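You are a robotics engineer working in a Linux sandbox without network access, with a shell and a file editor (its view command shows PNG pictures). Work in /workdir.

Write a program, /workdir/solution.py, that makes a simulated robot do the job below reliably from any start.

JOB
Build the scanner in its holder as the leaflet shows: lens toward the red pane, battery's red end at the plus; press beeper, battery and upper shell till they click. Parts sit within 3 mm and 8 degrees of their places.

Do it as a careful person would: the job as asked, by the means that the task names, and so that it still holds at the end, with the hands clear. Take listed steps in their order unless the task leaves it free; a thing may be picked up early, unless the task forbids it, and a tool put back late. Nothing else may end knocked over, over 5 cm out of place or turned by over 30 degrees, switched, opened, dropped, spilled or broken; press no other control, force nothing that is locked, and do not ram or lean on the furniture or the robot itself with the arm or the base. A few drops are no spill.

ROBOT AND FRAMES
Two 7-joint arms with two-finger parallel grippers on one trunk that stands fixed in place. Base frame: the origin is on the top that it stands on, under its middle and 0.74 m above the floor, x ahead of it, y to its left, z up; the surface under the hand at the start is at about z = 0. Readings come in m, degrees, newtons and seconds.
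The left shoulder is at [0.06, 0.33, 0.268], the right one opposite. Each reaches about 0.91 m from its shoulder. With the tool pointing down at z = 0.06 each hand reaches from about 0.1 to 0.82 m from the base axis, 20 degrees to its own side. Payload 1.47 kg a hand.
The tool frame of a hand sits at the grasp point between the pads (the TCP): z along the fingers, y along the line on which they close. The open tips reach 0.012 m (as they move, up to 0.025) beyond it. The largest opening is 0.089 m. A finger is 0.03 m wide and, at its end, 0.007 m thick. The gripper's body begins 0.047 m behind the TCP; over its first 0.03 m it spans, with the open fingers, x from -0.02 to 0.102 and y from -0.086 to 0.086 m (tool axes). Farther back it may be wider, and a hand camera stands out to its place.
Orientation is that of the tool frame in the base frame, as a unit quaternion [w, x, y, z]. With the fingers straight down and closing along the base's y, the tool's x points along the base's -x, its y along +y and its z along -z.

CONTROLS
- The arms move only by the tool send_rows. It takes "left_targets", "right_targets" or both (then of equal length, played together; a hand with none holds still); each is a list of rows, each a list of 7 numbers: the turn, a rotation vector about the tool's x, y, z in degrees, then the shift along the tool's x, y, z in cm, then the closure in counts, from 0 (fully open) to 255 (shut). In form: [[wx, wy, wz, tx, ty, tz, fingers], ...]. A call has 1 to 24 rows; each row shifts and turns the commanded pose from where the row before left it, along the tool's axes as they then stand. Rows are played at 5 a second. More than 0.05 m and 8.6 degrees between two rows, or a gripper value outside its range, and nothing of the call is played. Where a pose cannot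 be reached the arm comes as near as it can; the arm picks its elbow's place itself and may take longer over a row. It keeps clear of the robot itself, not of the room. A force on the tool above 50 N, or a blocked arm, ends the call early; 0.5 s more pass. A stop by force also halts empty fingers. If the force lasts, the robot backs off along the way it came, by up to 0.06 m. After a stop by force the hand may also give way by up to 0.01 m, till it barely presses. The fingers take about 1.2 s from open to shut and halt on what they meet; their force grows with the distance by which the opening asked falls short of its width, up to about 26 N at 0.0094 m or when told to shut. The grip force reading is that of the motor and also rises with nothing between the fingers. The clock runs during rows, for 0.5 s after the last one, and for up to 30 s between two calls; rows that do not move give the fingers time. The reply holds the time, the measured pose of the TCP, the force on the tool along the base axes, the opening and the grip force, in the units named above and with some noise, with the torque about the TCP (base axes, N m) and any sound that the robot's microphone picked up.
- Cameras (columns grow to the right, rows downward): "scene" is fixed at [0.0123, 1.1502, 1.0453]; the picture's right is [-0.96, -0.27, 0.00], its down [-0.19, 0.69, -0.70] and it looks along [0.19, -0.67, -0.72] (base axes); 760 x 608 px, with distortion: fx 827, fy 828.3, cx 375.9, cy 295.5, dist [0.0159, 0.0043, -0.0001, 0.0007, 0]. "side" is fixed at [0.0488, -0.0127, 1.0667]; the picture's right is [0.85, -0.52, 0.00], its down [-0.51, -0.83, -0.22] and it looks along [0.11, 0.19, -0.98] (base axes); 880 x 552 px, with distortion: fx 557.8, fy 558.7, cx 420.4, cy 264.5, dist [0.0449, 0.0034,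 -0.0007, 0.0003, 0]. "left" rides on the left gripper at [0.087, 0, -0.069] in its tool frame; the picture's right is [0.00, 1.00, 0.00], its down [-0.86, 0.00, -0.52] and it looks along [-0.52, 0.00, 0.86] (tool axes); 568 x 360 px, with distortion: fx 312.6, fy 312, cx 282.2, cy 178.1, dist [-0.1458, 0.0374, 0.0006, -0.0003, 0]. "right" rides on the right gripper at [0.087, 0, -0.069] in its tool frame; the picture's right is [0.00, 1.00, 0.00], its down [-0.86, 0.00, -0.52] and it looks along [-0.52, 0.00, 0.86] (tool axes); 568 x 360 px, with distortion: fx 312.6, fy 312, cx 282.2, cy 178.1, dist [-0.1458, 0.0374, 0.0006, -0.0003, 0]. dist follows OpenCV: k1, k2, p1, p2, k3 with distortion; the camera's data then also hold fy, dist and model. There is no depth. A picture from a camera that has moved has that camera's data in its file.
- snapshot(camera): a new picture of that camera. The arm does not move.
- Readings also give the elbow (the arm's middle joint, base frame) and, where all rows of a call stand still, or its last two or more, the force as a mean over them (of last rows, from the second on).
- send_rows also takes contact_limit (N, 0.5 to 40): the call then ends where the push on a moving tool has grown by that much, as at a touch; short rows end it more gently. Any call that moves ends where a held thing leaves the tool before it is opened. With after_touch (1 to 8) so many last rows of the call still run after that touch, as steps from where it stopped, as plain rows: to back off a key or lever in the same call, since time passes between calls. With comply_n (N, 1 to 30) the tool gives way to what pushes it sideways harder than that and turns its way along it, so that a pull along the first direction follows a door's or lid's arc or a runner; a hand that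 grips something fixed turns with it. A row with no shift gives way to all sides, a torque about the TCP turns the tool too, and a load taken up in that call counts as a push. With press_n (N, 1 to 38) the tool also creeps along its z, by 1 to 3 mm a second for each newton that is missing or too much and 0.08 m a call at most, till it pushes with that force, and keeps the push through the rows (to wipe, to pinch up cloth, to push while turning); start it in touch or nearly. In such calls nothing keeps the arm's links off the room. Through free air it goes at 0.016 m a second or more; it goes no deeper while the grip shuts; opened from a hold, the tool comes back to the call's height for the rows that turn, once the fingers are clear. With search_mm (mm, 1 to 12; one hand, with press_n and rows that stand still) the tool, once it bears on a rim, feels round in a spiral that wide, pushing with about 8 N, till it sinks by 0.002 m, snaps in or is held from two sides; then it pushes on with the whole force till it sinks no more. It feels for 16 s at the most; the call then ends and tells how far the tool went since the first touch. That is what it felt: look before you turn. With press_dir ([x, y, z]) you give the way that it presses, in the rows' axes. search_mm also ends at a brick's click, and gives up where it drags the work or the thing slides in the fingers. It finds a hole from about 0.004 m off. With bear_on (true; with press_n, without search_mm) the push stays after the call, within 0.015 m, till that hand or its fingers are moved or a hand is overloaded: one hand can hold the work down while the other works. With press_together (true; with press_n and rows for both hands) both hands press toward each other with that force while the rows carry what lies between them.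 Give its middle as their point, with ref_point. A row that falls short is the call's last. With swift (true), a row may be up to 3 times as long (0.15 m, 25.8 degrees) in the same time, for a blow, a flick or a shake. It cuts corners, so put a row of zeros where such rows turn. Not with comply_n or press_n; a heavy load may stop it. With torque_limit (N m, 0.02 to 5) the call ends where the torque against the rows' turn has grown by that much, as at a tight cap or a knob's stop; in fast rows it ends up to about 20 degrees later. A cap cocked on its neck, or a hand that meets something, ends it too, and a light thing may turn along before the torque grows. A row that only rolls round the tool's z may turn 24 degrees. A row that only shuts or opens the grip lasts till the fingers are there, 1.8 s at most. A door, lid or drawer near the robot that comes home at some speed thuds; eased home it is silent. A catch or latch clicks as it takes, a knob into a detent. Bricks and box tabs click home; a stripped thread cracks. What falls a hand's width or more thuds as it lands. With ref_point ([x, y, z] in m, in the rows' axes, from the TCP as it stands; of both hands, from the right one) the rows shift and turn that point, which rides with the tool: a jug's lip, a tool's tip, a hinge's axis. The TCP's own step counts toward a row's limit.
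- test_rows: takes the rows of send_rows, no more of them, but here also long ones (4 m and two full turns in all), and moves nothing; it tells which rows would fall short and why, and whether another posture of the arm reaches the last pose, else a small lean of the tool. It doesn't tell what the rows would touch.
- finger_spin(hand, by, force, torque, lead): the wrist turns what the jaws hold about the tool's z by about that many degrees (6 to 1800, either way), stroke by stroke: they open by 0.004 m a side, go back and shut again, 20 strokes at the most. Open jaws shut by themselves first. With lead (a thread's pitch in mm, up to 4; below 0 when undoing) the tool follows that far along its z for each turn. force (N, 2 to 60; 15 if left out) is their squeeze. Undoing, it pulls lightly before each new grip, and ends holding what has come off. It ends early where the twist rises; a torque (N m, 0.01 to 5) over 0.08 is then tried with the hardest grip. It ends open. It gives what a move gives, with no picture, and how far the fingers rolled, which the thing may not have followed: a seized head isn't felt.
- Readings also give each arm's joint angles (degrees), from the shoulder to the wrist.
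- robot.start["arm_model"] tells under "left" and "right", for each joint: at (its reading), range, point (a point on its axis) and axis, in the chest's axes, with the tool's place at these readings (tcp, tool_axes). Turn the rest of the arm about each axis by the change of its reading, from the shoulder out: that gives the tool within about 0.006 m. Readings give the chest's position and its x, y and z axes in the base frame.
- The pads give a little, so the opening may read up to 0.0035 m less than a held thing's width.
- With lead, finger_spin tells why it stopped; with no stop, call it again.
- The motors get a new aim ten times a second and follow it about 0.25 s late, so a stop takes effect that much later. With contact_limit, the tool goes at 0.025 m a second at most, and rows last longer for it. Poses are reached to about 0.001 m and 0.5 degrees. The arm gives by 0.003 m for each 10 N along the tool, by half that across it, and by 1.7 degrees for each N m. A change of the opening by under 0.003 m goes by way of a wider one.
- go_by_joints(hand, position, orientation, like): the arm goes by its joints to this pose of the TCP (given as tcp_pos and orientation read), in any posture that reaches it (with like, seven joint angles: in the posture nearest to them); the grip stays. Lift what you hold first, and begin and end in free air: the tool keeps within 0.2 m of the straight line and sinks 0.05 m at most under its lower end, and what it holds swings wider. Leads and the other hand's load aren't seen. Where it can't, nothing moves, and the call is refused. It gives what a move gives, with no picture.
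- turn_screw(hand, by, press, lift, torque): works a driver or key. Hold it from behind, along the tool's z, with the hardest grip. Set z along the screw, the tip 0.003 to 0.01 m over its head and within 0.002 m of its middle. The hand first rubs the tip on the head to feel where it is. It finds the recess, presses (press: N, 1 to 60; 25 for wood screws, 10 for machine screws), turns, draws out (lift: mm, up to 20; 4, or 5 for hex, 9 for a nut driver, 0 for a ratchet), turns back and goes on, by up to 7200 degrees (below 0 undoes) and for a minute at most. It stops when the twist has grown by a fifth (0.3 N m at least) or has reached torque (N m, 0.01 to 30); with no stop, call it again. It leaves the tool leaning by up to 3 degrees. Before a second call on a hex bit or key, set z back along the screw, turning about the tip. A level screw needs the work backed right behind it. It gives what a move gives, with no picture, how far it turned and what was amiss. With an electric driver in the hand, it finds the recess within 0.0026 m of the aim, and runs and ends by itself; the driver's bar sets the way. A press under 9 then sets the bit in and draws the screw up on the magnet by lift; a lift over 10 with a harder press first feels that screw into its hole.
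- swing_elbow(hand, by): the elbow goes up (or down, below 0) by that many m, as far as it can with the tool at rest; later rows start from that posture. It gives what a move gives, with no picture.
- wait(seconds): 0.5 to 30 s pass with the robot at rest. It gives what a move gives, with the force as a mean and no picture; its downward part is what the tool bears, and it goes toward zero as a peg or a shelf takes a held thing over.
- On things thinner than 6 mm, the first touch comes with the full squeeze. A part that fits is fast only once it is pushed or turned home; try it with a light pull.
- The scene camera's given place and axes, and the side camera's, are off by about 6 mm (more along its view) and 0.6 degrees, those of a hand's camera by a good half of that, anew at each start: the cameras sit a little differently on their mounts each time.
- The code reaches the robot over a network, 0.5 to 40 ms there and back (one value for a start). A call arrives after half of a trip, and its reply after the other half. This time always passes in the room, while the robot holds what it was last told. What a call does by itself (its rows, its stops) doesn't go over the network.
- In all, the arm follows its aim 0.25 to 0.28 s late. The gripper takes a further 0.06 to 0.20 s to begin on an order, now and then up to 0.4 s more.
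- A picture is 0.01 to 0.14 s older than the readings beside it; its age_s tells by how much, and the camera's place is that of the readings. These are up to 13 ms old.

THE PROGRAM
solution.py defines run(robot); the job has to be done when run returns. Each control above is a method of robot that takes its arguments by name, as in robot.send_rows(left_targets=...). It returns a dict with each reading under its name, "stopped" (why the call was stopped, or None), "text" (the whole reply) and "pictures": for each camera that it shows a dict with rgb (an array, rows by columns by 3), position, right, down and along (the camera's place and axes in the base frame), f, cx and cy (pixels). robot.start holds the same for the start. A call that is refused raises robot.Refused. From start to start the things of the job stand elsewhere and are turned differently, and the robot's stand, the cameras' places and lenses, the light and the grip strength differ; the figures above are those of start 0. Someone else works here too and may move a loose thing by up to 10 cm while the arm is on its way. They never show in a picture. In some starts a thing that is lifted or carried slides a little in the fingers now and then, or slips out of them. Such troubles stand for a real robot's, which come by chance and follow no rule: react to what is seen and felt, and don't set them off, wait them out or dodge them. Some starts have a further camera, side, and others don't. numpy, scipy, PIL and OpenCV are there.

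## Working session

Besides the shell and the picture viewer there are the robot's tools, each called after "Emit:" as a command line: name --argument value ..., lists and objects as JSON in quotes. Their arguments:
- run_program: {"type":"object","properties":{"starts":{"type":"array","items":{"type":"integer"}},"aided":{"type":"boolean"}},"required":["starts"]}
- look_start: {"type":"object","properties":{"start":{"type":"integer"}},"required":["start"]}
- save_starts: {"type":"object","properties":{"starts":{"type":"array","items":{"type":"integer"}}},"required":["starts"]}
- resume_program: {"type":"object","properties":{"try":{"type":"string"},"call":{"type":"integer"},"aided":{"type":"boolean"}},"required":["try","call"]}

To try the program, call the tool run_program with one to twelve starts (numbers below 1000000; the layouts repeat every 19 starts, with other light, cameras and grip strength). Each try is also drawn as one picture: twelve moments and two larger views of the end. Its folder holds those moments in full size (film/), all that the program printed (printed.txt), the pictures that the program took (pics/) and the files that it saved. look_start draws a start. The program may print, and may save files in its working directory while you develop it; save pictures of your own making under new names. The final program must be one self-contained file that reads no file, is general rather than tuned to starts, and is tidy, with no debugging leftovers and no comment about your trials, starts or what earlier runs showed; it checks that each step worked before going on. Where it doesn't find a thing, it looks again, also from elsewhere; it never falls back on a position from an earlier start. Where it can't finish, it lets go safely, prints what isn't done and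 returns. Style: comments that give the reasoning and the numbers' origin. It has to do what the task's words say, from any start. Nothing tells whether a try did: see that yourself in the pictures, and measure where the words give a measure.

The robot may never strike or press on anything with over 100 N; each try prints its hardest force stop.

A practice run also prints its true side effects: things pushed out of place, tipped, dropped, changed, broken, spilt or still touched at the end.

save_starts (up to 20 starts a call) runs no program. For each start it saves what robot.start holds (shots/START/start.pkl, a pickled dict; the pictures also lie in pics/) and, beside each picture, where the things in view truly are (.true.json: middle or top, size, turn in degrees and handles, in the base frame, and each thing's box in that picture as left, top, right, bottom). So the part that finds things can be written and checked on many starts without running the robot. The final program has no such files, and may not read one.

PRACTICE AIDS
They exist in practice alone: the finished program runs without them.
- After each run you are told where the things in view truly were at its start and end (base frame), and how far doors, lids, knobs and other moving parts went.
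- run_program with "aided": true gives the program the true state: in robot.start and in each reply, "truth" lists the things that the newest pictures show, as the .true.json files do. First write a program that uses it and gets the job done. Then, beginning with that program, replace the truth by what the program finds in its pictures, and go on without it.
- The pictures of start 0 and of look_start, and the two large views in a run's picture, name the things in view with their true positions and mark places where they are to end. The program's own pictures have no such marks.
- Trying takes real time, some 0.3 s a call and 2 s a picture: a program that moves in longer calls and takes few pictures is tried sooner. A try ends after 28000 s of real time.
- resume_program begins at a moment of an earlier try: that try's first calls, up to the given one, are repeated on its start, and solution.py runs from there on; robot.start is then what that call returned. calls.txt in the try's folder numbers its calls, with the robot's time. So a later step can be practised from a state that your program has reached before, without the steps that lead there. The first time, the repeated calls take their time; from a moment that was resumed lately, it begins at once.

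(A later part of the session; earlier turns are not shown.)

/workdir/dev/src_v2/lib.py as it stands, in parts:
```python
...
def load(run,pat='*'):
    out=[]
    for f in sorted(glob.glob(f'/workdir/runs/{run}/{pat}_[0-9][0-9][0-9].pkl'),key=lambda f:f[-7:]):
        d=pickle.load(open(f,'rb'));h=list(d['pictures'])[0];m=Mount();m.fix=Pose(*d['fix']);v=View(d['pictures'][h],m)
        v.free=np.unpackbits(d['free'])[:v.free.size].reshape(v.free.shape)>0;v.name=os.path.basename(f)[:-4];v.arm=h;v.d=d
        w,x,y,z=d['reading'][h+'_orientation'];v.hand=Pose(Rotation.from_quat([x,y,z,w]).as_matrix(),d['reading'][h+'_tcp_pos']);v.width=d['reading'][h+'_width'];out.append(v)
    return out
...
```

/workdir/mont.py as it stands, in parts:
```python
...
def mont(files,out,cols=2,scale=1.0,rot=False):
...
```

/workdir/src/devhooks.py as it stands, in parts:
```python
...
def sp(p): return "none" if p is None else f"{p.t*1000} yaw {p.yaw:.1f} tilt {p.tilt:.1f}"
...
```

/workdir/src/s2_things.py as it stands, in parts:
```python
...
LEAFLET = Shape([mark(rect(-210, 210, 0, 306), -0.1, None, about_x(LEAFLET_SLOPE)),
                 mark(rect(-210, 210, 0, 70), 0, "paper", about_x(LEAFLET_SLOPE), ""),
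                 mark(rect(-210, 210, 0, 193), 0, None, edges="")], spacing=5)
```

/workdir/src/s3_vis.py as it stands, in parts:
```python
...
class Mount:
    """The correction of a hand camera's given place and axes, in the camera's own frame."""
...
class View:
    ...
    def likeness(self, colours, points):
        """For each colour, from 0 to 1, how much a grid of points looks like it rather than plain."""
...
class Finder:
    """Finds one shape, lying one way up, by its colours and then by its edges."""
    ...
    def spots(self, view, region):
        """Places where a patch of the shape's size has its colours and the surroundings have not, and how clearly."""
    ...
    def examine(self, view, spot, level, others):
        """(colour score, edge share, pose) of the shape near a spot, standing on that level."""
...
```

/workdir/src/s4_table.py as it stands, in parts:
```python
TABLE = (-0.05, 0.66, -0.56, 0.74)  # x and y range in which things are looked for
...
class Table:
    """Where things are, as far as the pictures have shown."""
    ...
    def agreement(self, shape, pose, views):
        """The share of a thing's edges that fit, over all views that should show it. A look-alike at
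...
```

```bash
cd /workdir; sed -n '/===== beeper/,$p' runs/033_start38/log.txt | cut -c1-260 | head -120
```

```text
===== beeper call 189 clock 285.7 cpu 41
   direct left 0.0 0.0 spare 0.016
      pic 51 call 191
      track 0.67/0.91 [512.46 -31.78  -0.  ] yaw -37.1 tilt 0.0 | 0.67/0.91 [512.38 -31.88  -0.  ] yaw -44.8 tilt 0.0
   confirm 0.91 0.60 <err [-0.54  0.22  0.05] yaw -5.1 tilt 0>
      pic 52 call 194
      track 0.74/0.84 [512.24 -31.93  -0.  ] yaw -28.8 tilt 0.0 | 0.74/0.85 [512.25 -31.95  -0.  ] yaw -5.4 tilt 0.0
   confirm 0.84 0.60 <err [-0.76  0.07  0.05] yaw 3.2 tilt 0>
   both <err [-0.68  0.09  0.05] yaw 6.2 tilt 0>
   shut 27.3 of 11.0 [-0.65 -1.18  3.68] True
Trying again: the fingers did not get a proper hold of the beeper.
      pic 53 call 201
      pic 54 call 203
      pic 55 call 205
      peaks [0.41 0.28 0.27 0.25 0.23 0.23]
      pic 56 call 207
      pic 57 call 209
Trying again: the left arm was stopped on its way.
      pic 58 call 212
      pic 59 call 214
      pic 60 call 216
      peaks [0.42 0.22 0.22 0.22 0.22 0.21]
      pic 61 call 218
      pic 62 call 220
Trying again: the left arm was stopped on its way.
      pic 63 call 223
      pic 64 call 225
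      pic 65 call 227
      peaks [0.23 0.22 0.21 0.21 0.21 0.2 ]
      pic 66 call 229
      pic 67 call 231
      pic 68 call 233
      pic 69 call 235
      fit 36 0.25 0.37 [464.4  147.94  15.93] yaw -16.9 tilt 164.6
      fit 36 0.25 0.35 [463.72 148.9   13.87] yaw -85.5 tilt 141.1
      fit 36 0.25 0.35 [461.2  147.62  13.64] yaw -96.4 tilt 123.7
      fit 36 0.25 0.32 [466.73 154.97  16.8 ] yaw -56.3 tilt 149.6
   search beeper at [440.  157.5   3.5] views 4 0.37 [464.4  147.94  15.93] yaw -30.7 tilt 164.6 <err [-50.44 181.03   0.17] yaw 1.3 tilt 0>
      pic 70 call 237
      pic 71 call 239
      pic 72 call 241
      pic 73 call 243
      fit 36 0.10 0.03 [430.3  110.31   4.14] yaw 102.7 tilt 89.8
      fit 36 0.10 0.02 [431.37 103.32   3.66] yaw -69.9 tilt 90.8
      fit 36 0.10 0.02 [432.86  96.76   4.41] yaw -83.5 tilt 92.4
      fit 36 0.10 0.01 [427.05 112.53   3.94] yaw 106.1 tilt 90.4
      flat 0.04 [430.28 110.4    5.45] yaw 103.3 tilt 90.0
   search beeper at [429.5  98.    3.5] views 4 0.03 [430.28 110.4    5.45] yaw 103.3 tilt 90.0 <err [-80.87 134.57  -2.55] yaw -14.7 tilt 0>
      pic 74 call 245
      pic 75 call 247
      pic 76 call 249
      pic 77 call 251
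      fit 36 0.34 0.24 [352.78 152.11  79.75] yaw -52.1 tilt 123.4
      fit 36 0.34 0.23 [343.94 156.16  77.74] yaw -175.9 tilt 132.6
      fit 36 0.34 0.22 [341.74 160.79  75.99] yaw -173.9 tilt 122.0
      fit 36 0.34 0.21 [347.   160.77  75.39] yaw 121.2 tilt 72.8
   search beeper at [370.  164.5  59.5] views 4 0.24 [352.78 152.11  79.75] yaw -53.3 tilt 123.4 <err [-164.23  189.5    67.31] yaw 8.7 tilt 0>
      pic 78 call 253
      pic 79 call 255
      pic 80 call 257
      pic 81 call 259
      pic 82 call 262
      pic 83 call 265
      pic 84 call 267
      pic 85 call 270
      pic 86 call 272
      peaks [0.35 0.33 0.3  0.28 0.28 0.26]
      pic 87 call 274
Trying again: the right arm was stopped on its way.
      pic 88 call 277
      pic 89 call 279
      pic 90 call 281
      peaks [0.4  0.28 0.24 0.23 0.22 0.22]
      pic 91 call 283
      pic 92 call 285
Trying again: the right arm was stopped on its way.
      pic 93 call 288
      pic 94 call 290
      pic 95 call 292
      peaks [0.4  0.29 0.25 0.24 0.23 0.22]
      pic 96 call 294
      pic 97 call 296
Trying again: the right arm was stopped on its way.
      pic 98 call 299
      pic 99 call 301
      pic 100 call 303
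      peaks [0.4  0.29 0.25 0.24 0.23 0.22]
      pic 101 call 305
      pic 102 call 307
Trying again: the right arm was stopped on its way.
      pic 103 call 310
      pic 104 call 312
      pic 105 call 314
      peaks [0.39 0.29 0.25 0.23 0.23 0.22]
      pic 106 call 316
      pic 107 call 318
Trying again: the right arm was stopped on its way.
      pic 108 call 321
      pic 109 call 323
      pic 110 call 325
      peaks [0.4  0.29 0.25 0.23 0.22 0.22]
      pic 111 call 327
      pic 112 call 329
Stopped: the right arm was stopped on its way.
      call 331 go_by_joints stopped (right hand): the force on the tool passed its limit at 53 N (the readings are from after the stop); t []
Trying again: the right arm was stopped on its way.
Not fitted: beeper, trigger switch, trigger, battery, contact plate, upper shell.
END clock cpu 124
```

```bash
cd /workdir; ls runs/033_start38 | head -20; sed -n '195,225p' runs/033_start38/calls.txt | cut -c1-330; echo ...; tail -22 runs/033_start38/calls.txt | cut -c1-330
```

```text
beeper_051.pkl
beeper_052.pkl
beeper_053.pkl
beeper_054.pkl
beeper_055.pkl
beeper_056.pkl
beeper_057.pkl
beeper_058.pkl
beeper_059.pkl
beeper_060.pkl
beeper_061.pkl
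beeper_062.pkl
beeper_063.pkl
beeper_064.pkl
beeper_065.pkl
beeper_066.pkl
beeper_067.pkl
beeper_068.pkl
beeper_069.pkl
beeper_070.pkl
195 279.7 s snapshot
196 282.7 s go_by_joints
197 282.7 s snapshot
198 285.7 s go_by_joints
199 285.8 s snapshot
200 294.9 s go_by_joints
201 295.0 s snapshot
202 297.1 s send_rows
203 297.2 s test_rows
204 298.7 s send_rows
205 298.7 s snapshot
206 299.9 s send_rows
207 300.9 s send_rows
208 302.5 s send_rows
209 304.2 s send_rows
210 307.4 s go_by_joints
211 309.4 s send_rows
212 309.4 s snapshot
213 312.6 s go_by_joints
214 312.6 s snapshot
215 315.7 s go_by_joints
216 315.7 s snapshot
217 321.6 s go_by_joints
218 321.6 s snapshot
219 323.9 s go_by_joints
220 323.9 s snapshot
221 326.1 s go_by_joints
222 328.6 s go_by_joints
223 328.6 s snapshot
224 332.0 s go_by_joints
225 332.0 s snapshot
...
322 515.4 s go_by_joints
323 515.4 s snapshot
324 518.6 s go_by_joints
325 518.6 s snapshot
326 524.6 s go_by_joints
327 524.6 s snapshot
328 527.0 s go_by_joints
329 527.0 s snapshot
330 529.1 s go_by_joints
331 531.6 s go_by_joints
332 531.7 s snapshot
333 534.9 s go_by_joints
334 534.9 s snapshot
335 538.1 s go_by_joints
336 538.1 s snapshot
337 543.9 s go_by_joints
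338 544.0 s snapshot
339 546.3 s go_by_joints
340 546.3 s snapshot
341 548.4 s go_by_joints
342 549.5 s go_by_joints
343 552.4 s go_by_joints
```

View /workdir/runs/033_start38/film.png

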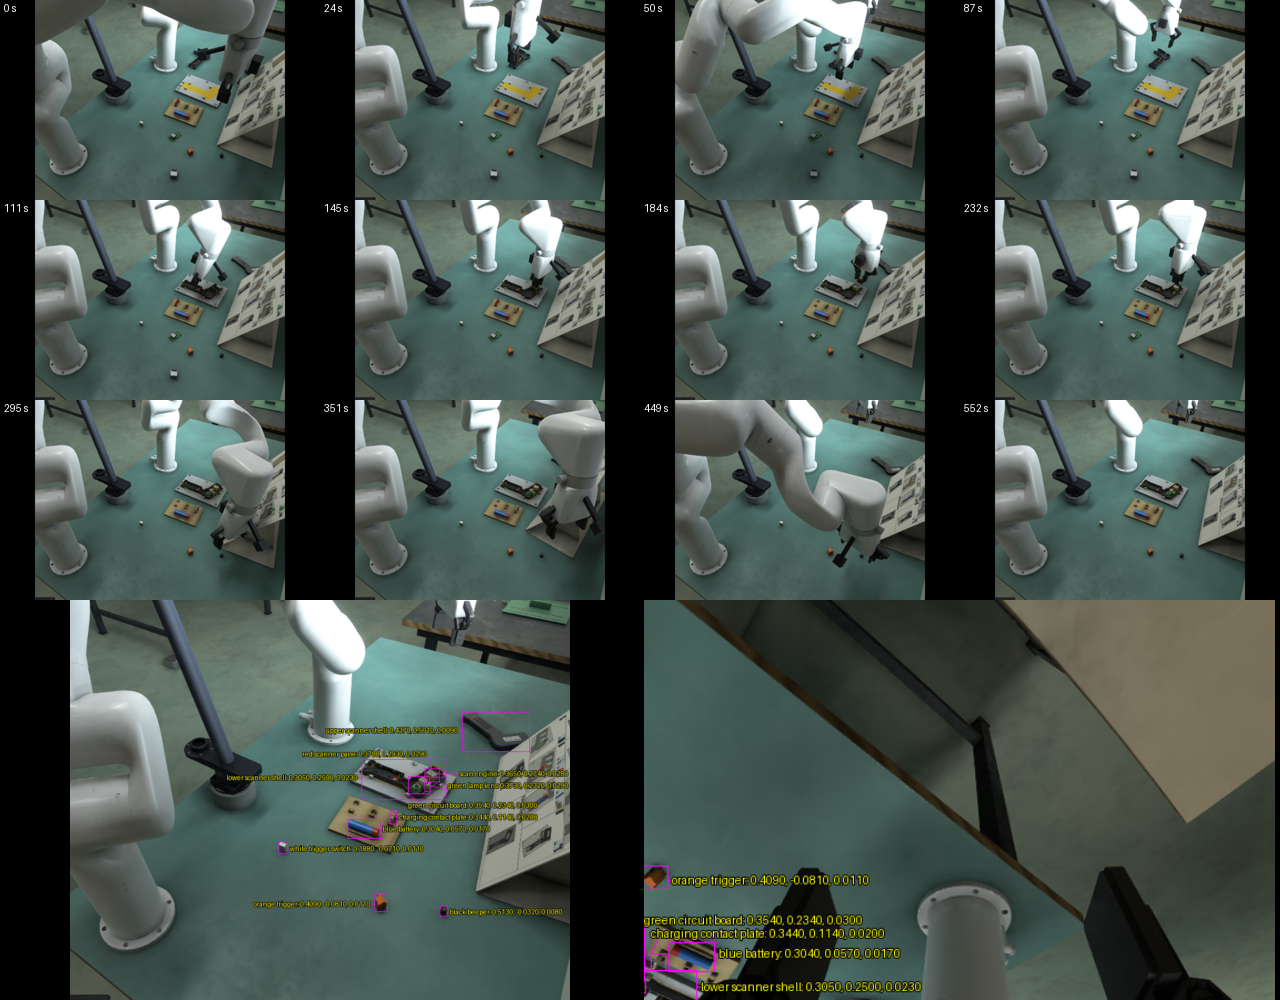

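```bash
cd /workdir; cat dev/show.py; python3 dev/show.py 033_start38 3 1 0.8 0,568,0,360 51 52 56 57 107 112; python3 - <<'E'
import pickle,glob
for n in (51,52,53,56,57,58,61,62,87,91,92,111,112):
    d=pickle.load(open(glob.glob(f'/workdir/runs/033_start38/*_{n:03d}.pkl')[0],'rb')); r=d['reading']; a=list(d['pictures'])[0]
    print(n,a,r['clock'],r[a+'_tcp_pos'],r[a+'_orientation'],r[a+'_wrist_force'],r[a+'_joint angles'])
print(d['places']['leaflet'])
E
grep -n leaflet runs/033_start38/log.txt
```

```text
import sys,pickle,glob,cv2,numpy as np
sys.path.append('/workdir');from mont import mont
# show.py run cols scale gamma crop(x0,x1,y0,y1) numbers...
run=glob.glob(f'/workdir/runs/{sys.argv[1]}*')[0];cols=int(sys.argv[2]);sc=float(sys.argv[3]);g=float(sys.argv[4]);x0,x1,y0,y1=map(int,sys.argv[5].split(','));ims=[]
for n in sys.argv[6:]:
    for f in sorted(glob.glob(f'{run}/*_{int(n):03d}.pkl') if n.isdigit() else glob.glob(f'{run}/{n}_*.pkl')):
        p=list(pickle.load(open(f,'rb'))['pictures'].values())[0]
        im=cv2.resize((255*(p['rgb'][y0:y1,x0:x1,::-1]/255.)**g).astype(np.uint8),None,fx=sc,fy=sc,interpolation=cv2.INTER_CUBIC)
        cv2.putText(im,f.split('/')[-1][:-4],(5,15),0,0.5,(0,255,255),1);ims.append(im)
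mont(ims,'/tmp/a.png',cols)
51 left 294.9 [0.5154, -0.0369, 0.1248] [-0.001, 0.969, -0.249, 0.001] [-0.6, 0.3, 0.4] [38.9, 27.7, 0.0, 97.0, -0.2, 55.2, 10.2]
52 left 298.7 [0.519, -0.0352, 0.0587] [-0.001, 0.969, -0.246, 0.001] [-1.4, -0.2, 1.7] [38.4, 33.8, 0.1, 99.2, -0.2, 46.9, 10.1]
53 left 309.4 [0.5183, 0.0115, 0.22] [-0.057, 0.756, 0.649, 0.067] [0.5, 0.3, -0.4] [31.2, 21.6, 8.7, 89.7, -12.3, 74.5, 124.6]
56 left 321.6 [0.4536, -0.0387, 0.1255] [0.105, -0.057, 0.993, 0.005] [0.7, 0.0, -0.3] [35.7, 15.9, 10.7, 117.2, -19.1, 41.2, -113.9]
57 left 323.9 [0.5206, -0.0915, 0.1253] [-0.071, 0.742, -0.662, -0.077] [0.3, 0.1, 1.1] [43.1, 44.6, 3.4, 68.2, -10.0, 77.0, -34.7]
58 left 328.6 [0.5183, 0.0115, 0.2205] [-0.057, 0.756, 0.648, 0.067] [-0.1, -0.2, 0.0] [31.7, 21.4, 8.1, 89.8, -12.2, 74.4, 124.4]
61 left 340.7 [0.454, -0.0389, 0.1253] [0.104, -0.056, 0.993, 0.006] [-0.5, 0.5, 0.1] [36.8, 16.0, 9.6, 117.0, -18.6, 41.3, -114.3]
62 left 343.2 [0.521, -0.0912, 0.1247] [-0.071, 0.741, -0.664, -0.078] [-0.5, -0.1, -0.1] [43.2, 44.8, 3.1, 67.9, -9.9, 77.1, -35.0]
87 right 449.4 [0.4979, -0.0911, 0.1253] [0.082, -0.63, 0.77, 0.066] [-0.2, 0.5, -0.2] [27.9, 8.9, -2.2, 126.6, 16.1, 38.2, 115.1]
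91 right 466.7 [0.4537, -0.02, 0.1244] [0.104, 0.101, 0.989, -0.011] [-0.1, -0.7, -0.6] [36.8, 9.5, 4.4, 125.9, -16.7, 38.5, -114.8]
92 right 469.1 [0.5258, 0.0283, 0.1248] [0.066, 0.771, 0.628, -0.08] [0.6, -0.3, 0.2] [40.0, 35.8, 0.5, 82.7, -8.1, 71.0, -34.6]
111 right 543.9 [0.4537, -0.0192, 0.1249] [0.105, 0.101, 0.989, -0.012] [0.0, 0.3, 0.2] [36.6, 9.5, 4.6, 125.8, -16.8, 38.6, -114.7]
112 right 546.3 [0.5258, 0.0286, 0.1252] [0.066, 0.771, 0.629, -0.081] [0.8, 0.3, 0.9] [40.6, 36.0, -0.3, 82.5, -7.6, 71.2, -35.0]
(array([[-7.04377863e-01,  7.09825208e-01, -1.89042249e-07],
       [-7.09825208e-01, -7.04377863e-01,  1.08384463e-07],
       [-5.62231509e-08,  2.10530570e-07,  1.00000000e+00]]), array([6.59539378e-01, 6.40192934e-01, 2.51534042e-09]))
7:   leaflet 1.11 [659.54 640.19   0.  ] yaw -134.8 tilt 0.0
```

```bash
cd /workdir; python3 dev/show.py 033_start38 3 0.9 0.8 0,568,0,360 1 2 3 4 5 6; head -30 runs/033_start38/log.txt | cut -c1-200; grep -H " leaflet " runs/*/log.txt | cut -c1-120; cat src/lib.py src/t1.py; ls dev
```

```text
      pic 1 call 7
      pic 2 call 10
      pic 3 call 14
      pic 4 call 17
      pic 5 call 22
      pic 6 call 25
   leaflet 1.11 [659.54 640.19   0.  ] yaw -134.8 tilt 0.0
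   holder 1.86 [302.37 249.71  -0.  ] yaw -90.5 tilt 0.0
      pic 7 call 27
      pic 8 call 29
      pic 9 call 32
      pic 10 call 35
      pic 11 call 37
   calibrated right 5 [305.02 249.91   0.  ] yaw -89.5 tilt 0.0 0.91 mount [-1.43 -3.28 -2.36] [-0.27  0.06 -0.36]
      pic 12 call 41
      pic 13 call 43
      pic 14 call 45
      pic 15 call 47
   calibrated left 4 [305.08 250.15   0.  ] yaw -90.5 tilt 0.0 0.94 mount [-0.87 -1.6  -1.87] [ 0.06 -0.07  0.12]
   stock rack           1.60 [298.19  85.64  -0.  ] yaw -84.2 tilt 0.0 <err [-2.81  0.64  7.5 ] yaw 0.8 tilt 0>
   stock upper shell    1.64 [438.34 563.94  -0.  ] yaw -121.9 tilt 0.0 <err [ 1.48  3.09 -0.45] yaw 0.1 tilt 0>
   stock lower shell    1.63 [179.61 474.63  -0.  ] yaw -6.5 tilt 0.0 <err [ 0.42  0.7  -0.  ] yaw -0.5 tilt 0>
   stock trigger        1.62 [407.72 -77.92  -0.  ] yaw 68.0 tilt 0.0 <err [-1.34  2.94 -0.  ] yaw 0.0 tilt 0>
   stock circuit board  1.05 [329.15 -44.54   0.  ] yaw 65.9 tilt 0.0 <err [-0.85  1.46 -0.5 ] yaw -1.1 tilt 0>
   stock trigger switch 1.28 [181.93 -69.83   0.  ] yaw 96.8 tilt 0.0 <err [-6.07  1.17 -0.5 ] yaw -0.2 tilt 0>
   stock scan engine    1.19 [ 401.05 -181.36   -0.  ] yaw -60.8 tilt 0.0 <err [-2.07  4.86  0.05] yaw 3.2 tilt 0>
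   stock beeper         1.42 [509.26 -33.46  -0.  ] yaw 4.2 tilt 0.0 <err [-3.74 -1.46  0.05] yaw 6.2 tilt 0>
===== lower shell call 47 clock 64.2 cpu 24
   direct left 2.1 1.5 spare 0.016
      pic 16 call 49
runs/025_start29/log.txt:   leaflet 0.99 [439.29  90.46   0.  ] yaw -89.7 tilt 0.0
runs/025_start31/log.txt:   leaflet 1.61 [506.68  62.18   0.  ] yaw -89.2 tilt 0.0
runs/025_start32/log.txt:   leaflet 1.51 [473.35  61.09   0.  ] yaw -87.2 tilt 0.0
runs/025_start33/log.txt:   leaflet 1.72 [511.25  81.94   0.  ] yaw -92.3 tilt 0.0
runs/025_start34/log.txt:   leaflet 1.70 [501.21 -46.23   0.  ] yaw -92.8 tilt 0.0
runs/025_start35/log.txt:   leaflet 1.66 [517.6  233.75   0.  ] yaw -89.9 tilt 0.0
runs/026_start19/log.txt:   leaflet 1.37 [463.38 207.17   0.  ] yaw -84.9 tilt 0.0
runs/031_start19/log.txt:   leaflet 1.35 [463.5 207.1   0. ] yaw -84.9 tilt 0.0
runs/031_start20/log.txt:   leaflet 1.60 [473.92   1.77   0.  ] yaw -77.0 tilt 0.0
runs/032_start29/log.txt:   leaflet 1.39 [439.41  87.82  -0.  ] yaw -89.9 tilt 0.0
runs/032_start31/log.txt:   leaflet 1.60 [506.82  62.34   0.  ] yaw -89.2 tilt 0.0
runs/032_start36/log.txt:   leaflet 1.41 [460.56  66.2   -0.  ] yaw -97.3 tilt 0.0
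runs/032_start37/log.txt:   leaflet 1.39 [510.59 268.25   0.  ] yaw -92.2 tilt 0.0
runs/033_start38/log.txt:   leaflet 1.11 [659.54 640.19   0.  ] yaw -134.8 tilt 0.0
runs/033_start39/log.txt:   leaflet 1.52 [468.88  -0.07   0.  ] yaw -76.9 tilt 0.0
import sys,glob,pickle,os,time
for f in sorted(glob.glob('/workdir/src/s[0-9]*_*.py')): exec(compile(open(f).read(),f,'exec'))
exec(compile(open('/workdir/src/devhooks.py').read(),'devhooks','exec'))
np.set_printoptions(suppress=True,precision=2,linewidth=170)
sys.path.append('/workdir');from mont import mont
def load(run,pat='*'):
    out=[]
    for f in sorted(glob.glob(f'/workdir/runs/{run}/{pat}_[0-9][0-9][0-9].pkl'),key=lambda f:f[-7:]):
        d=pickle.load(open(f,'rb'));h=list(d['pictures'])[0];m=Mount();m.fix=Pose(*d['fix']);v=View(d['pictures'][h],m)
        v.free=np.unpackbits(d['free'])[:v.free.size].reshape(v.free.shape)>0;v.name=os.path.basename(f)[:-4];v.arm=h;v.d=d
        w,x,y,z=d['reading'][h+'_orientation'];v.hand=Pose(Rotation.from_quat([x,y,z,w]).as_matrix(),d['reading'][h+'_tcp_pos']);v.width=d['reading'][h+'_width'];out.append(v)
    return out
def tpose(t): return Pose.flat(*t['centre'][:2],t['centre'][2]-t['size'][2]/2,t['yaw'])
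def draw(items,view,scale=2,g=0.6,crop=None,others=()):
    im=cv2.resize((255*(view.rgb[...,::-1]/255.)**g).astype(np.uint8),None,fx=scale,fy=scale,interpolation=cv2.INTER_CUBIC);U=[]
    for shape,pose in items:
        keep=shape.visible(pose,view,others);uv=(view.project(pose(shape.points[keep]))+.5)*scale-.5;U.append(uv)
        for u in uv: cv2.circle(im,(int(u[0]*16),int(u[1]*16)),10,(255,0,255),-1,cv2.LINE_AA,4)
    if crop:
        U=np.vstack(U);c=(U.min(0)+U.max(0))/2 if len(U) else np.array([284,180])*scale
        im=cv2.getRectSubPix(im,(int(crop[0]*scale),int(crop[1]*scale)),(int(c[0])+.5,int(c[1])+.5))
    return im
SH={'lower scanner shell':LOWER,'upper scanner shell':UPPER,'scan engine':ENGINE,'green circuit board':BOARD,'black beeper':BEEPER,'white trigger switch':SWITCH,'orange trigger':TRIGGER,'small parts rack':RACK,'leaflet':LEAFLET,'red scanner pane':PANE,'green lamp lens':LENS,'charging contact plate':CONTACT,'blue battery':BATTERY}
NAME={v:k for k,v in SH.items()}
from lib import *
class R:
    Refused=KeyError
    def __init__(s,n): s.start=pickle.load(open(f'/workdir/shots/{n}/start.pkl','rb'))
note=lambda *a:None
for run in sys.argv[1:]:
    V=load(run,'survey');TRUTH.clear();TRUTH.update(V[-1].d['truth']);t0=time.time();out=[]
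    job=Job(R(int(run.split('start')[1])%19));_s=job.table.sight
    def sight(f,v):
        m,p=_s(f,v);sh=f[0].shape;t=TRUTH.get(NAMES.get(sh,'leaflet' if sh is LEAFLET else ''));bad=''
        if t and p:
            tp=tpose(t)*(at(0,-96.5) if sh is LEAFLET else Pose());per=getattr(sh,'period',360)
            if np.linalg.norm((p.t-tp.t)[:2])>.015 or (per>30 and abs((p.yaw-tp.yaw+per/2)%per-per/2)>8): bad=f'XX({p.t[0]:.2f},{p.t[1]:.2f},{wrap(p.yaw-tp.yaw):.0f})'
        out.append(f"{getattr(sh,'name','')[-6:]} {m:.2f}{bad}");return m,p
    job.table.sight=sight
    for name, shape, turns in (("leaflet", LEAFLET, (-135, -44)), ("holder", HOLDER, (0, 360))):
        merit, pose = job.table.sight([Finder(shape, turns=turns)], V);job.places[shape]=pose
    import lib;lib.note=note
    job.take_stock(V);print(run,round(time.time()-t0),'s',' |'.join(out))
arm0.py
arm1.py
ba2.py
core.py
e1.py
e2.py
e3.py
e4.py
e5.py
e6.py
f1.py
f2.py
f3.py
find0.py
h1.pk
h2.pk
hdr.py
holders.pk
job1.py
k003L.npy
kin.py
kin0.py
m1.py
m10.py
m2.py
m3.py
m4.py
m5.py
m6.py
m7.py
m8.py
m9.py
meas.py
mk.sh
mv.py
o1.py
o2.py
o3.py
o4.py
o5.py
o6.py
o7.py
p1.py
p2.py
parts0.py
r003.pk
show.py
src_v1
src_v2
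vis0.py
x1.py
x2.py
x3.py
x4.py
x5.py
x6.py
xlib.py
```

View /tmp/a.png

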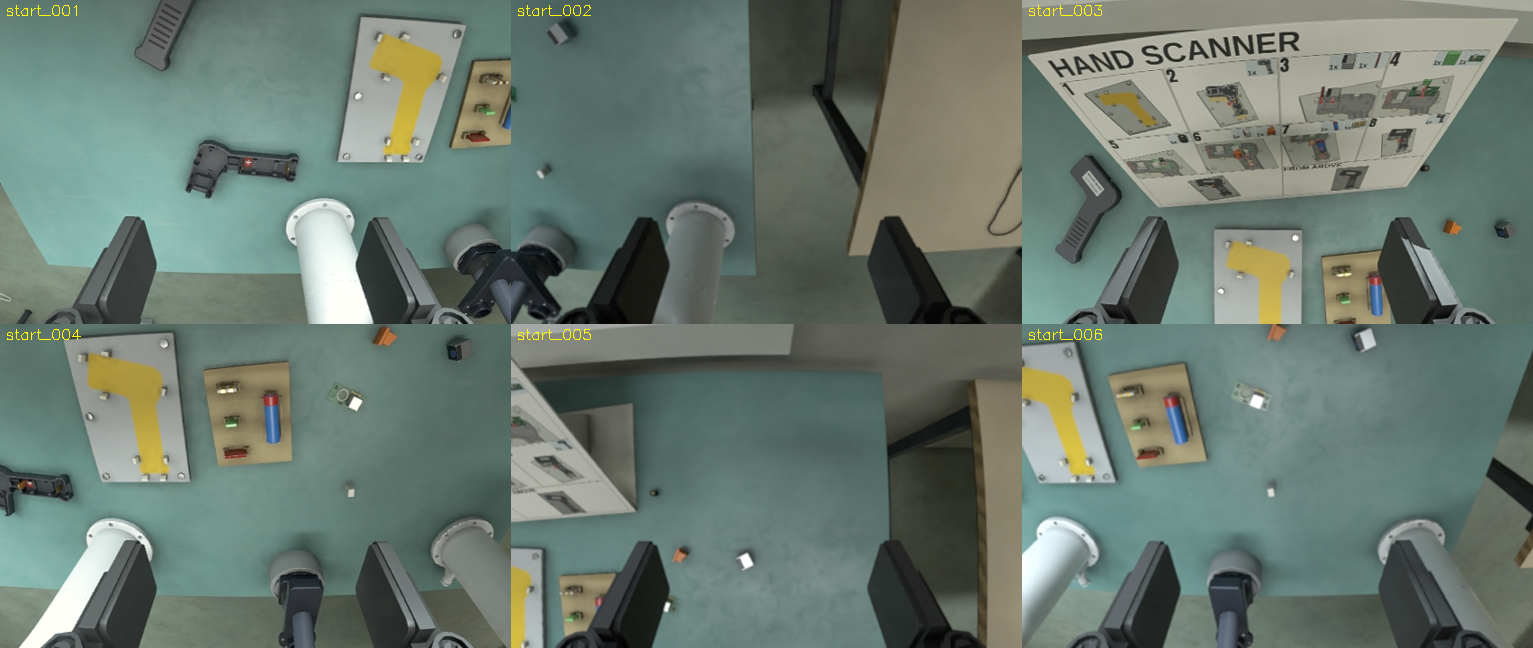

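```bash
cd /workdir/src; cat > t22.py <<'E'
from lib import *
run=sys.argv[1]
V=load(run,'start')[:6]
for v in V: v.mount=Mount()
T=Table();f=Finder(LEAFLET,turns=(-135,-44));spots=[]
print(f.size,f.height,f.breadth,f.pitch)
for v in V:
    p,k=f.spots(v,TABLE);spots+=[(a,v,b[:2]) for a,b in zip(k,p)]
for k,v,s in sorted(spots,key=lambda x:-x[0])[:25]:
    sc,sh,pose=f.examine(v,s,0.,())
    print(v.name,f"{k:.2f}",s,f"{sc:.2f} {sh:.2f} {T.agreement(LEAFLET,pose,V):.2f}",sp(pose))
ims=[]
for v in V:
    v.likeness(['paper'],np.zeros((2,2,3)));ims.append(cv2.cvtColor(np.uint8(v.maps['paper']*255),cv2.COLOR_GRAY2BGR))
mont([cv2.resize(i,None,fx=.7,fy=.7) for i in ims],'/tmp/a.png',3)
print(np.median(V[2].hues[190:215,250:330].reshape(-1,3),0))
E
python3 t22.py 033_start38
```

```text
0.4214558102577303 0.060621778264910706 0.15956549398683442 0.010536395256443258
start_005 0.32 [0.53 0.14] 0.54 0.55 0.39 [641.81 156.6   -0.  ] yaw -136.2 tilt 0.0
start_003 0.29 [0.57 0.04] 0.50 0.50 0.40 [ 622.78 -114.7     0.  ] yaw -38.3 tilt 0.0
start_001 0.23 [0.29 0.28] -0.04 0.00 0.20 [197.95 361.98   0.  ] yaw -83.0 tilt 0.0
start_003 0.23 [0.57 0.4 ] 0.53 0.55 0.59 [585.95 566.24  -0.  ] yaw -134.9 tilt 0.0
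start_004 0.21 [0.29 0.26] -0.08 0.00 0.12 [194.88 194.79   0.  ] yaw -112.0 tilt 0.0
start_006 0.20 [0.27 0.26] 0.26 0.00 0.00 [189.2  360.13   0.  ] yaw -88.9 tilt 0.0
start_004 0.13 [ 0.09 -0.3 ] 0.15 0.29 0.27 [ -60.53 -345.96    0.  ] yaw -142.2 tilt 0.0
start_006 0.10 [ 0.11 -0.46] 0.30 0.09 0.12 [ 123.59 -312.92    0.  ] yaw -109.8 tilt 0.0
[ 0.26 -0.03  0.41]
```

View /tmp/a.png

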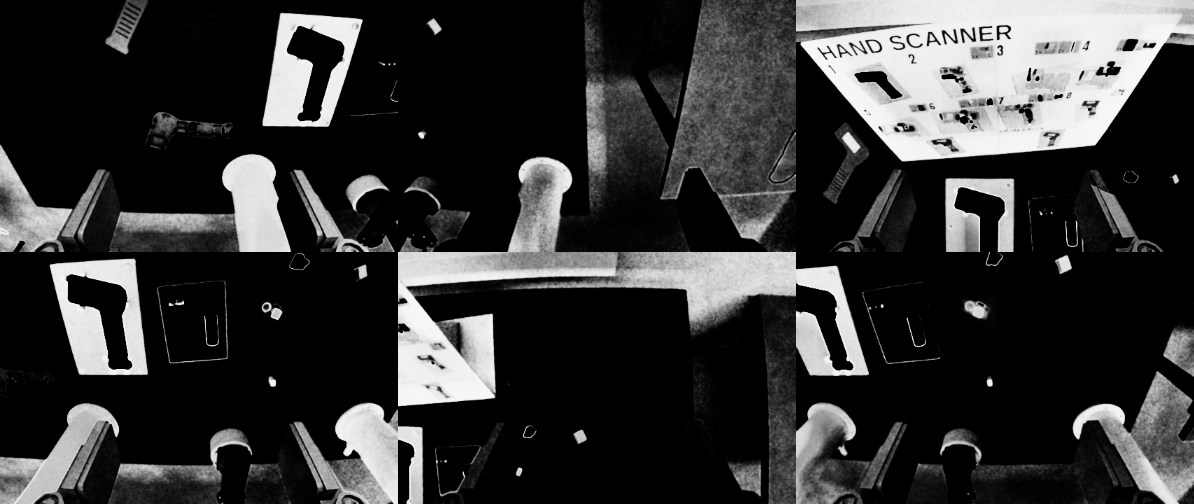

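```bash
cd /workdir; for d in runs/*; do n=$(ls $d | grep -cE '^(start|survey)_[0-9]+.pkl'); [ $n -gt 0 ] && echo -n "$(basename $d):$(ls $d | grep -E '^(start|survey)_[0-9]+.pkl' | head -1 | cut -c1-3)$n "; done; echo; df -h /workdir | tail -1; grep -n "turns" src/s*.py; sed -n '/===== upper shell/,$p' runs/033_start39/log.txt | cut -c1-220 | grep -v "pic \|fit \|track" | head -70
```

```text
006_start4:sur6 011_start6:sur6 011_start9:sur6 019_start19:sur6 019_start20:sur6 019_start21:sur6 019_start22:sur6 019_start23:sur6 019_start24:sur6 019_start25:sur6 019_start26:sur6 019_start27:sur6 019_start28:sur6 019_start29:sur6 019_start30:sur6 020_start19:sta15 020_start20:sta16 020_start29:sta16 024_start19:sta15 024_start20:sta16 024_start29:sta16 025_start29:sta16 025_start31:sta16 025_start32:sta16 025_start33:sta16 025_start34:sta16 025_start35:sta15 026_start19:sta15 031_start19:sta15 031_start20:sta16 032_start29:sta16 032_start31:sta16 032_start36:sta16 032_start37:sta15 033_start38:sta15 033_start39:sta16 
/dev/vda        252G  3.8G   78G   5% /
src/s3_vis.py:203:    """Fit a shape's edges to the views; returns the pose and the share of its edges that fit.
src/s3_vis.py:249:    def __init__(self, shape, rest=Pose(), turns=(0, 360)):
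src/s3_vis.py:250:        self.shape, self.turns = shape, turns
src/s3_vis.py:303:        yaws = np.arange(*self.turns, 15.0)
src/s4_table.py:116:        merit, pose = self.sight(Finder(LEAFLET, turns=(-135, -44)), views)  # it faces the robot
src/s4b_fallen.py:4:QUARTER_TURNS = Rotation.create_group("O").as_matrix()  # the 24 turns of a cube
src/s4b_fallen.py:41:        edges into the filled cells. Returns them with their scores."""
src/s5_kin.py:21:        turns = spin(self.axes, np.asarray(q, float) - self.at)
src/s5_kin.py:24:            turn = turns[..., j, :, :]
src/s6_arm.py:228:        """Send a control; returns why it stopped early, if it did."""
src/s8_job.py:144:        """Look at the part from the hand above it; returns the picture and the part's pose."""
src/s8_job.py:202:        downward or upward: that is how weight and pushes act. Returns the picture.
src/s8_job.py:236:        """Hold the part over its seat and see how it hangs and where the shell is; returns its goal."""
===== upper shell call 354 clock 537.9 cpu 77
   direct left 0.6 0.7 spare 0.016
   confirm 0.82 0.00 <err [ 0.32  0.43 -0.45] yaw 0.4 tilt 0>
   confirm 0.76 0.00 <err [ 0.84  0.49 -0.45] yaw 0.4 tilt 0>
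   both <err [ 0.49  0.41 -0.45] yaw 0.5 tilt 0>
   shut 36.0 of 36.0 [-0.29 -0.62  0.24] False
   baseline 0.74 [-0.08 -0.   -0.18] yaw 0.3 tilt 0.4
   hold 0.74 slide -0.2 width 36.0 true [-0.31  0.25  0.04] tilt 0
   shell 0.66 [0.05 0.68 0.  ] yaw -0.0 tilt 0.0
   landed [0.75 0.88 9.85]
      call 371 send_rows  ['the left tool went since the first touch: [-0.0049, 0.0075, -0.0046]']
   probe  [-4.74 -1.46  5.44]
      call 373 send_rows  ['the left tool went since the first touch: [-0.001, -0.0022, -0.0004]']
   probe  [-2.32 -1.89  4.74]
      call 375 send_rows  ['the left tool went since the first touch: [0.001, -0.0007, -0.0003]']
   probe  [-3.07 -0.8   4.81]
   heights [9.85 5.44 5.38 4.74 5.35 4.81] clicked False true [ 0.61 -0.45 -0.98] tilt 4
   hold 0.76 slide -1.3 width 36.0 true [ 0.47 -0.17 -1.52] tilt 1
   shell 0.68 [-0.26  1.09  0.  ] yaw 0.2 tilt 0.0
   landed [0.12 1.35 8.86]
      call 380 send_rows  ['the left tool went since the first touch: [0.0021, 0.0012, 0.0]']
   probe  [0.02 3.53 8.65]
      call 381 send_rows stopped in row 2 (left hand): it sank and bears again, or is held from two sides; the commanded pose is now th ['the left tool went since the first touch: [-0.0014, 0.0055, -0.0058]']
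   probe it sank and bears again, or is held from two sides [-3.82  1.48  1.49]
   heights [8.86 8.65 1.49] clicked False true [ 0.74  0.13 -1.26] tilt 3
   press 10 [0.16 0.24 4.  ] clicked False
   press 16 [ 0.06 -0.76  3.8 ] clicked False
   press 24 [ 0.16 -1.06  3.3 ] clicked False
   press None [ 0.16 -1.26  2.2 ] clicked False
Trying again: the upper shell did not click.
      peaks [0.31 0.26 0.16 0.16 0.16 0.16]
   search upper shell at [336.57  23.37  42.17] views 4 1.10 [305.52  49.08  29.81] yaw -89.8 tilt 0.4 <err [-0.4  -0.78 -0.64] yaw 0.2 tilt 0>
   search upper shell at [245.2  30.4  49.2] views 4 1.08 [305.75  48.96  29.45] yaw -90.2 tilt 0.3 <err [-0.16 -0.86 -1.  ] yaw -0.2 tilt 0>
   search upper shell at [ -35.94 -377.26   21.09] views 2 0.39 [  65.45 -305.36   73.38] yaw -150.9 tilt 151.9 <err [-244.76 -355.46   26.94] yaw -60.9 tilt 0>
      peaks [0.28 0.27 0.26 0.24 0.2  0.2 ]
   search upper shell at [210.05 719.19  49.2 ] views 4 0.44 [291.26 833.61  60.38] yaw 60.4 tilt 36.4 <err [-14.91 788.56  28.35] yaw 150.4 tilt 0>
   search upper shell at [238.17  86.62  28.11] views 4 0.76 [306.93  51.92  31.85] yaw -90.3 tilt 2.5 <err [1.36 2.14 1.39] yaw -0.3 tilt 0>
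   search upper shell at [-35.94 388.85  56.23] views 4 0.34 [ 84.01 293.9   58.93] yaw -174.4 tilt 122.0 <err [-229.29  243.     15.58] yaw -84.4 tilt 0>
      call 478 send_rows stopped in row 8 (right hand): the force on the tool changed by as much as was asked; the commanded pose now l ['heard: snap']
   press 10 [0.66 0.04 0.5 ] clicked True
   press 10 [0.82 0.57 0.4 ] clicked True
   press 10 [-0.02  0.56  0.5 ] clicked True
   press 10 [ 0.54 -0.63  0.3 ] clicked True
   inspect upper shell 0.70 [-0.34  0.28 -0.08] yaw -0.3 tilt 0.4 <err [ 0.04 -0.36 -0.75] yaw 0.5 tilt 0>
The scanner is built.
END clock cpu 160
```

```bash
cd /workdir/src; cat x3.py; cat ed.py; sed -n '/def insert/,/def seat/p' ../dev/src_v2/s8_job.py | head -70; grep -h "heights\|landed\|probe" ../runs/033_start3*/log.txt | cut -c1-150
```

```text
def rel():
    u, l = TRUTH['upper scanner shell'], TRUTH['lower scanner shell']
    d = spin(UP, -l['yaw']) @ (np.array(u['centre']) - l['centre'])
    return f"true {d * 1000} yaw {u['yaw'] - l['yaw']:.2f} tilt {u['tilt']}"
def run(robot):
    install(); job = restore(robot, '/workdir/runs/025_start33/state317.pk'); CUR[0] = 'lid'; rng = np.random.default_rng(1)
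    part = UPPER; pl = Planner(job.cell, part, job.goal(part)); pick, seat = pl.direct(job.places[part]); job.pick(pick)
    arm = seat.arm; arm.travel(above(seat.pose * seat.grip.tool), seat.q); goal = job.hover(arm); grip = arm.load
    def off(): return (goal.inv() * arm.pose * grip.tool.inv())
    def tell(s):
        r = job.cell.reading; F, T = goal.R.T @ r[arm.name + '_wrist_force'], goal.R.T @ r[arm.name + '_torque']; c = r['clock']
        job.cell.call('snapshot', camera=arm.name)
        note(f"  {s} t {c} at {off().t * 1000} yaw {off().yaw:.2f} F {F} T {T} {rel()}")
    for trial in range(12):
        start = at(*rng.normal(size=2) * 0.9, 0, rng.normal() * 0.3); note('trial', trial, sp(start))
        arm.move(arm.pose.raised(0.022 - off().t[2]), step=0.005, settle=0); over = goal * start.raised(0.017) * grip.tool; arm.align(over)
        arm.feel(over.raised(-0.011), 2, step=0.0015); tell('landed')
        for k in range(4):
            if off().t[2] < 0.007: break
            if trial == 11:
                s = arm.send([STILL] * 2, press_n=5, search_mm=3); note('   ', job.cell.reading['text'][:300].replace('\n', '|'))
            else:
                t = np.arange(1, 25) / 24; base = (goal * start).raised(off().t[2]); ph = rng.uniform(0, 6.28)
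                r = (1.5 + 0.5 * k) * np.sin(np.pi * t) ** 0.7
                poses = [base * at(r[i] * np.cos(8 * np.pi * t[i] + ph), r[i] * np.sin(8 * np.pi * t[i] + ph), 0, 0.5 * np.sin(6 * np.pi * t[i])) * grip.tool for i in range(24)]
                arm.send(arm.rows_through(poses, 0.01), press_n=2 if trial % 2 == 1 else 3)
            tell(f'wiggle {k}')
        if job.cell.clicks: break
def sub(f,a,b,n=1):
    f='/workdir/src/'+f
    s=open(f).read(); assert s.count(a)>=1,(f,a); assert n!=1 or s.count(a)==1,(f,a,s.count(a)); open(f,'w').write(s.replace(a,b))
    def insert(self, arm):
        """Feel the held part into its seat.

        Camera and arm together are good to about 1 mm, the fits to about half that. So a part that
        lands on a rim is lifted and tried at the likeliest spot that has not failed yet.
        """
        grip, part = arm.load, arm.load.part
        offsets = grid(*[np.arange(-4, 4.01, 0.2)] * 2).reshape(-1, 2) * MM
        belief, bias = np.exp(-0.5 * dot(offsets, offsets) / MM ** 2), np.zeros(2)
        goal, clicks = self.hover(arm), self.cell.clicks

        def off():
            return (goal.inv() * arm.pose * grip.tool.inv()).t

        for probe in range(20):
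            aim, now = offsets[belief.argmax()], arm.pose
            top = np.clip(off()[2] + 2.5 * MM, 7.5 * MM, max(off()[2], 0.015))
            over = goal * Pose.flat(*(aim - bias), top, self.cell.random.normal() * 0.2 * (probe > 3)) * grip.tool
            up = now.raised(top - off()[2])
            arm.send(arm.rows_to(now, up, 0.01) + arm.rows_to(up, over, 0.01) + [STILL]
                     + arm.rows_to(over, over.raised(-top - MM), 0.0015, 20), contact_limit=4)
            # After a slide the part's height is known less well, by about 1.2 mm.
            landed, heights, low = off()[:2], [np.inf, off()[2]], part.low + 1.2 * MM * grip.slid
            while low < heights[-1] < min(part.guided, heights[-2] - 0.35 * MM) and self.cell.clicks == clicks:
                arm.push(12)
                heights.append(off()[2])
            note(f"   probe {probe} aim {aim * 1000} at {landed * 1000} heights {np.array(heights[1:]) * 1000} clicks {self.cell.clicks}")
            if self.cell.clicks > clicks and len(part.press):
                return self.clicked.add(part)
            if heights[-1] <= low:
                if len(heights) == 2 and not len(part.press):
                    arm.push(10)
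                    note(f"   home {off() * 1000} clicks {self.cell.clicks}")
                return
            bias += 0.4 * (landed - aim)
            belief *= 1 - 0.8 * np.exp(-0.5 * dot(offsets - landed, offsets - landed) / (0.6 * MM) ** 2)
            if probe % 5 == 2:
                goal = self.hover(arm)
                belief = np.sqrt(belief) if grip.slid else belief  # a slide may have gone sideways too
        raise Failed(f"the {part.name} does not go into its seat")

    def seat(self, seat):
   landed [0.09 0.29 0.09]
   heights [0.09] clicked False true [ 0.57  0.27 -0.04] tilt 0
   landed [ 0.78 -0.25  0.3 ]
   heights [0.3] clicked False true [-0.28  0.31  0.15] tilt 1
   landed [-0.29  0.27 -0.  ]
   heights [-0.] clicked False true [ 0.05 -0.36 -0.7 ] tilt 1
   landed [1.15 0.55 9.7 ]
   probe it sank and bears again, or is held from two sides [-0.26  1.25  0.2 ]
   heights [9.7 0.2] clicked False true [-0.72  0.42 -0.49] tilt 2
   landed [-0.36  0.63  0.2 ]
   heights [0.2] clicked False true [-0.93 -0.66 -0.5 ] tilt 1
   landed [-0.08 -0.02  0.27]
   heights [0.27] clicked False true [-0.13 -0.31  0.26] tilt 0
   landed [ 0.38 -0.    0.2 ]
   heights [0.2] clicked False true [-0.16 -0.37  0.05] tilt 1
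   landed [0.03 0.56 0.3 ]
   heights [0.3] clicked False true [-0.89  0.26 -0.4 ] tilt 0
   landed [-0.75  0.16  0.3 ]
   heights [0.3] clicked False true [-1.05  0.29 -0.39] tilt 0
   landed [-0.15  0.11  0.44]
   heights [0.44] clicked False true [ 0.21  0.02 -0.26] tilt 0
   landed [ 0.06 -0.12 -1.13]
   heights [-1.13] clicked True true [ 0.38  0.1  -1.68] tilt 0
   landed [-0.46  1.01  8.51]
   heights [8.51 1.82] clicked False true [-0.5  -0.61  1.12] tilt 0
   landed [0.21 0.01 0.12]
   heights [0.12] clicked False true [ 0.73 -0.02 -0.24] tilt 0
   landed [-0.54  0.3   6.1 ]
   heights [6.1 3.9] clicked False true [-0.17  0.25 -0.5 ] tilt 9
   landed [-0.25  0.42  8.51]
   heights [8.51 0.31] clicked False true [-0.03 -0.1  -0.34] tilt 0
   landed [0.75 0.88 9.85]
   probe  [-4.74 -1.46  5.44]
   probe  [-2.32 -1.89  4.74]
   probe  [-3.07 -0.8   4.81]
   heights [9.85 5.44 5.38 4.74 5.35 4.81] clicked False true [ 0.61 -0.45 -0.98] tilt 4
   landed [0.12 1.35 8.86]
   probe  [0.02 3.53 8.65]
   probe it sank and bears again, or is held from two sides [-3.82  1.48  1.49]
   heights [8.86 8.65 1.49] clicked False true [ 0.74  0.13 -1.26] tilt 3
```

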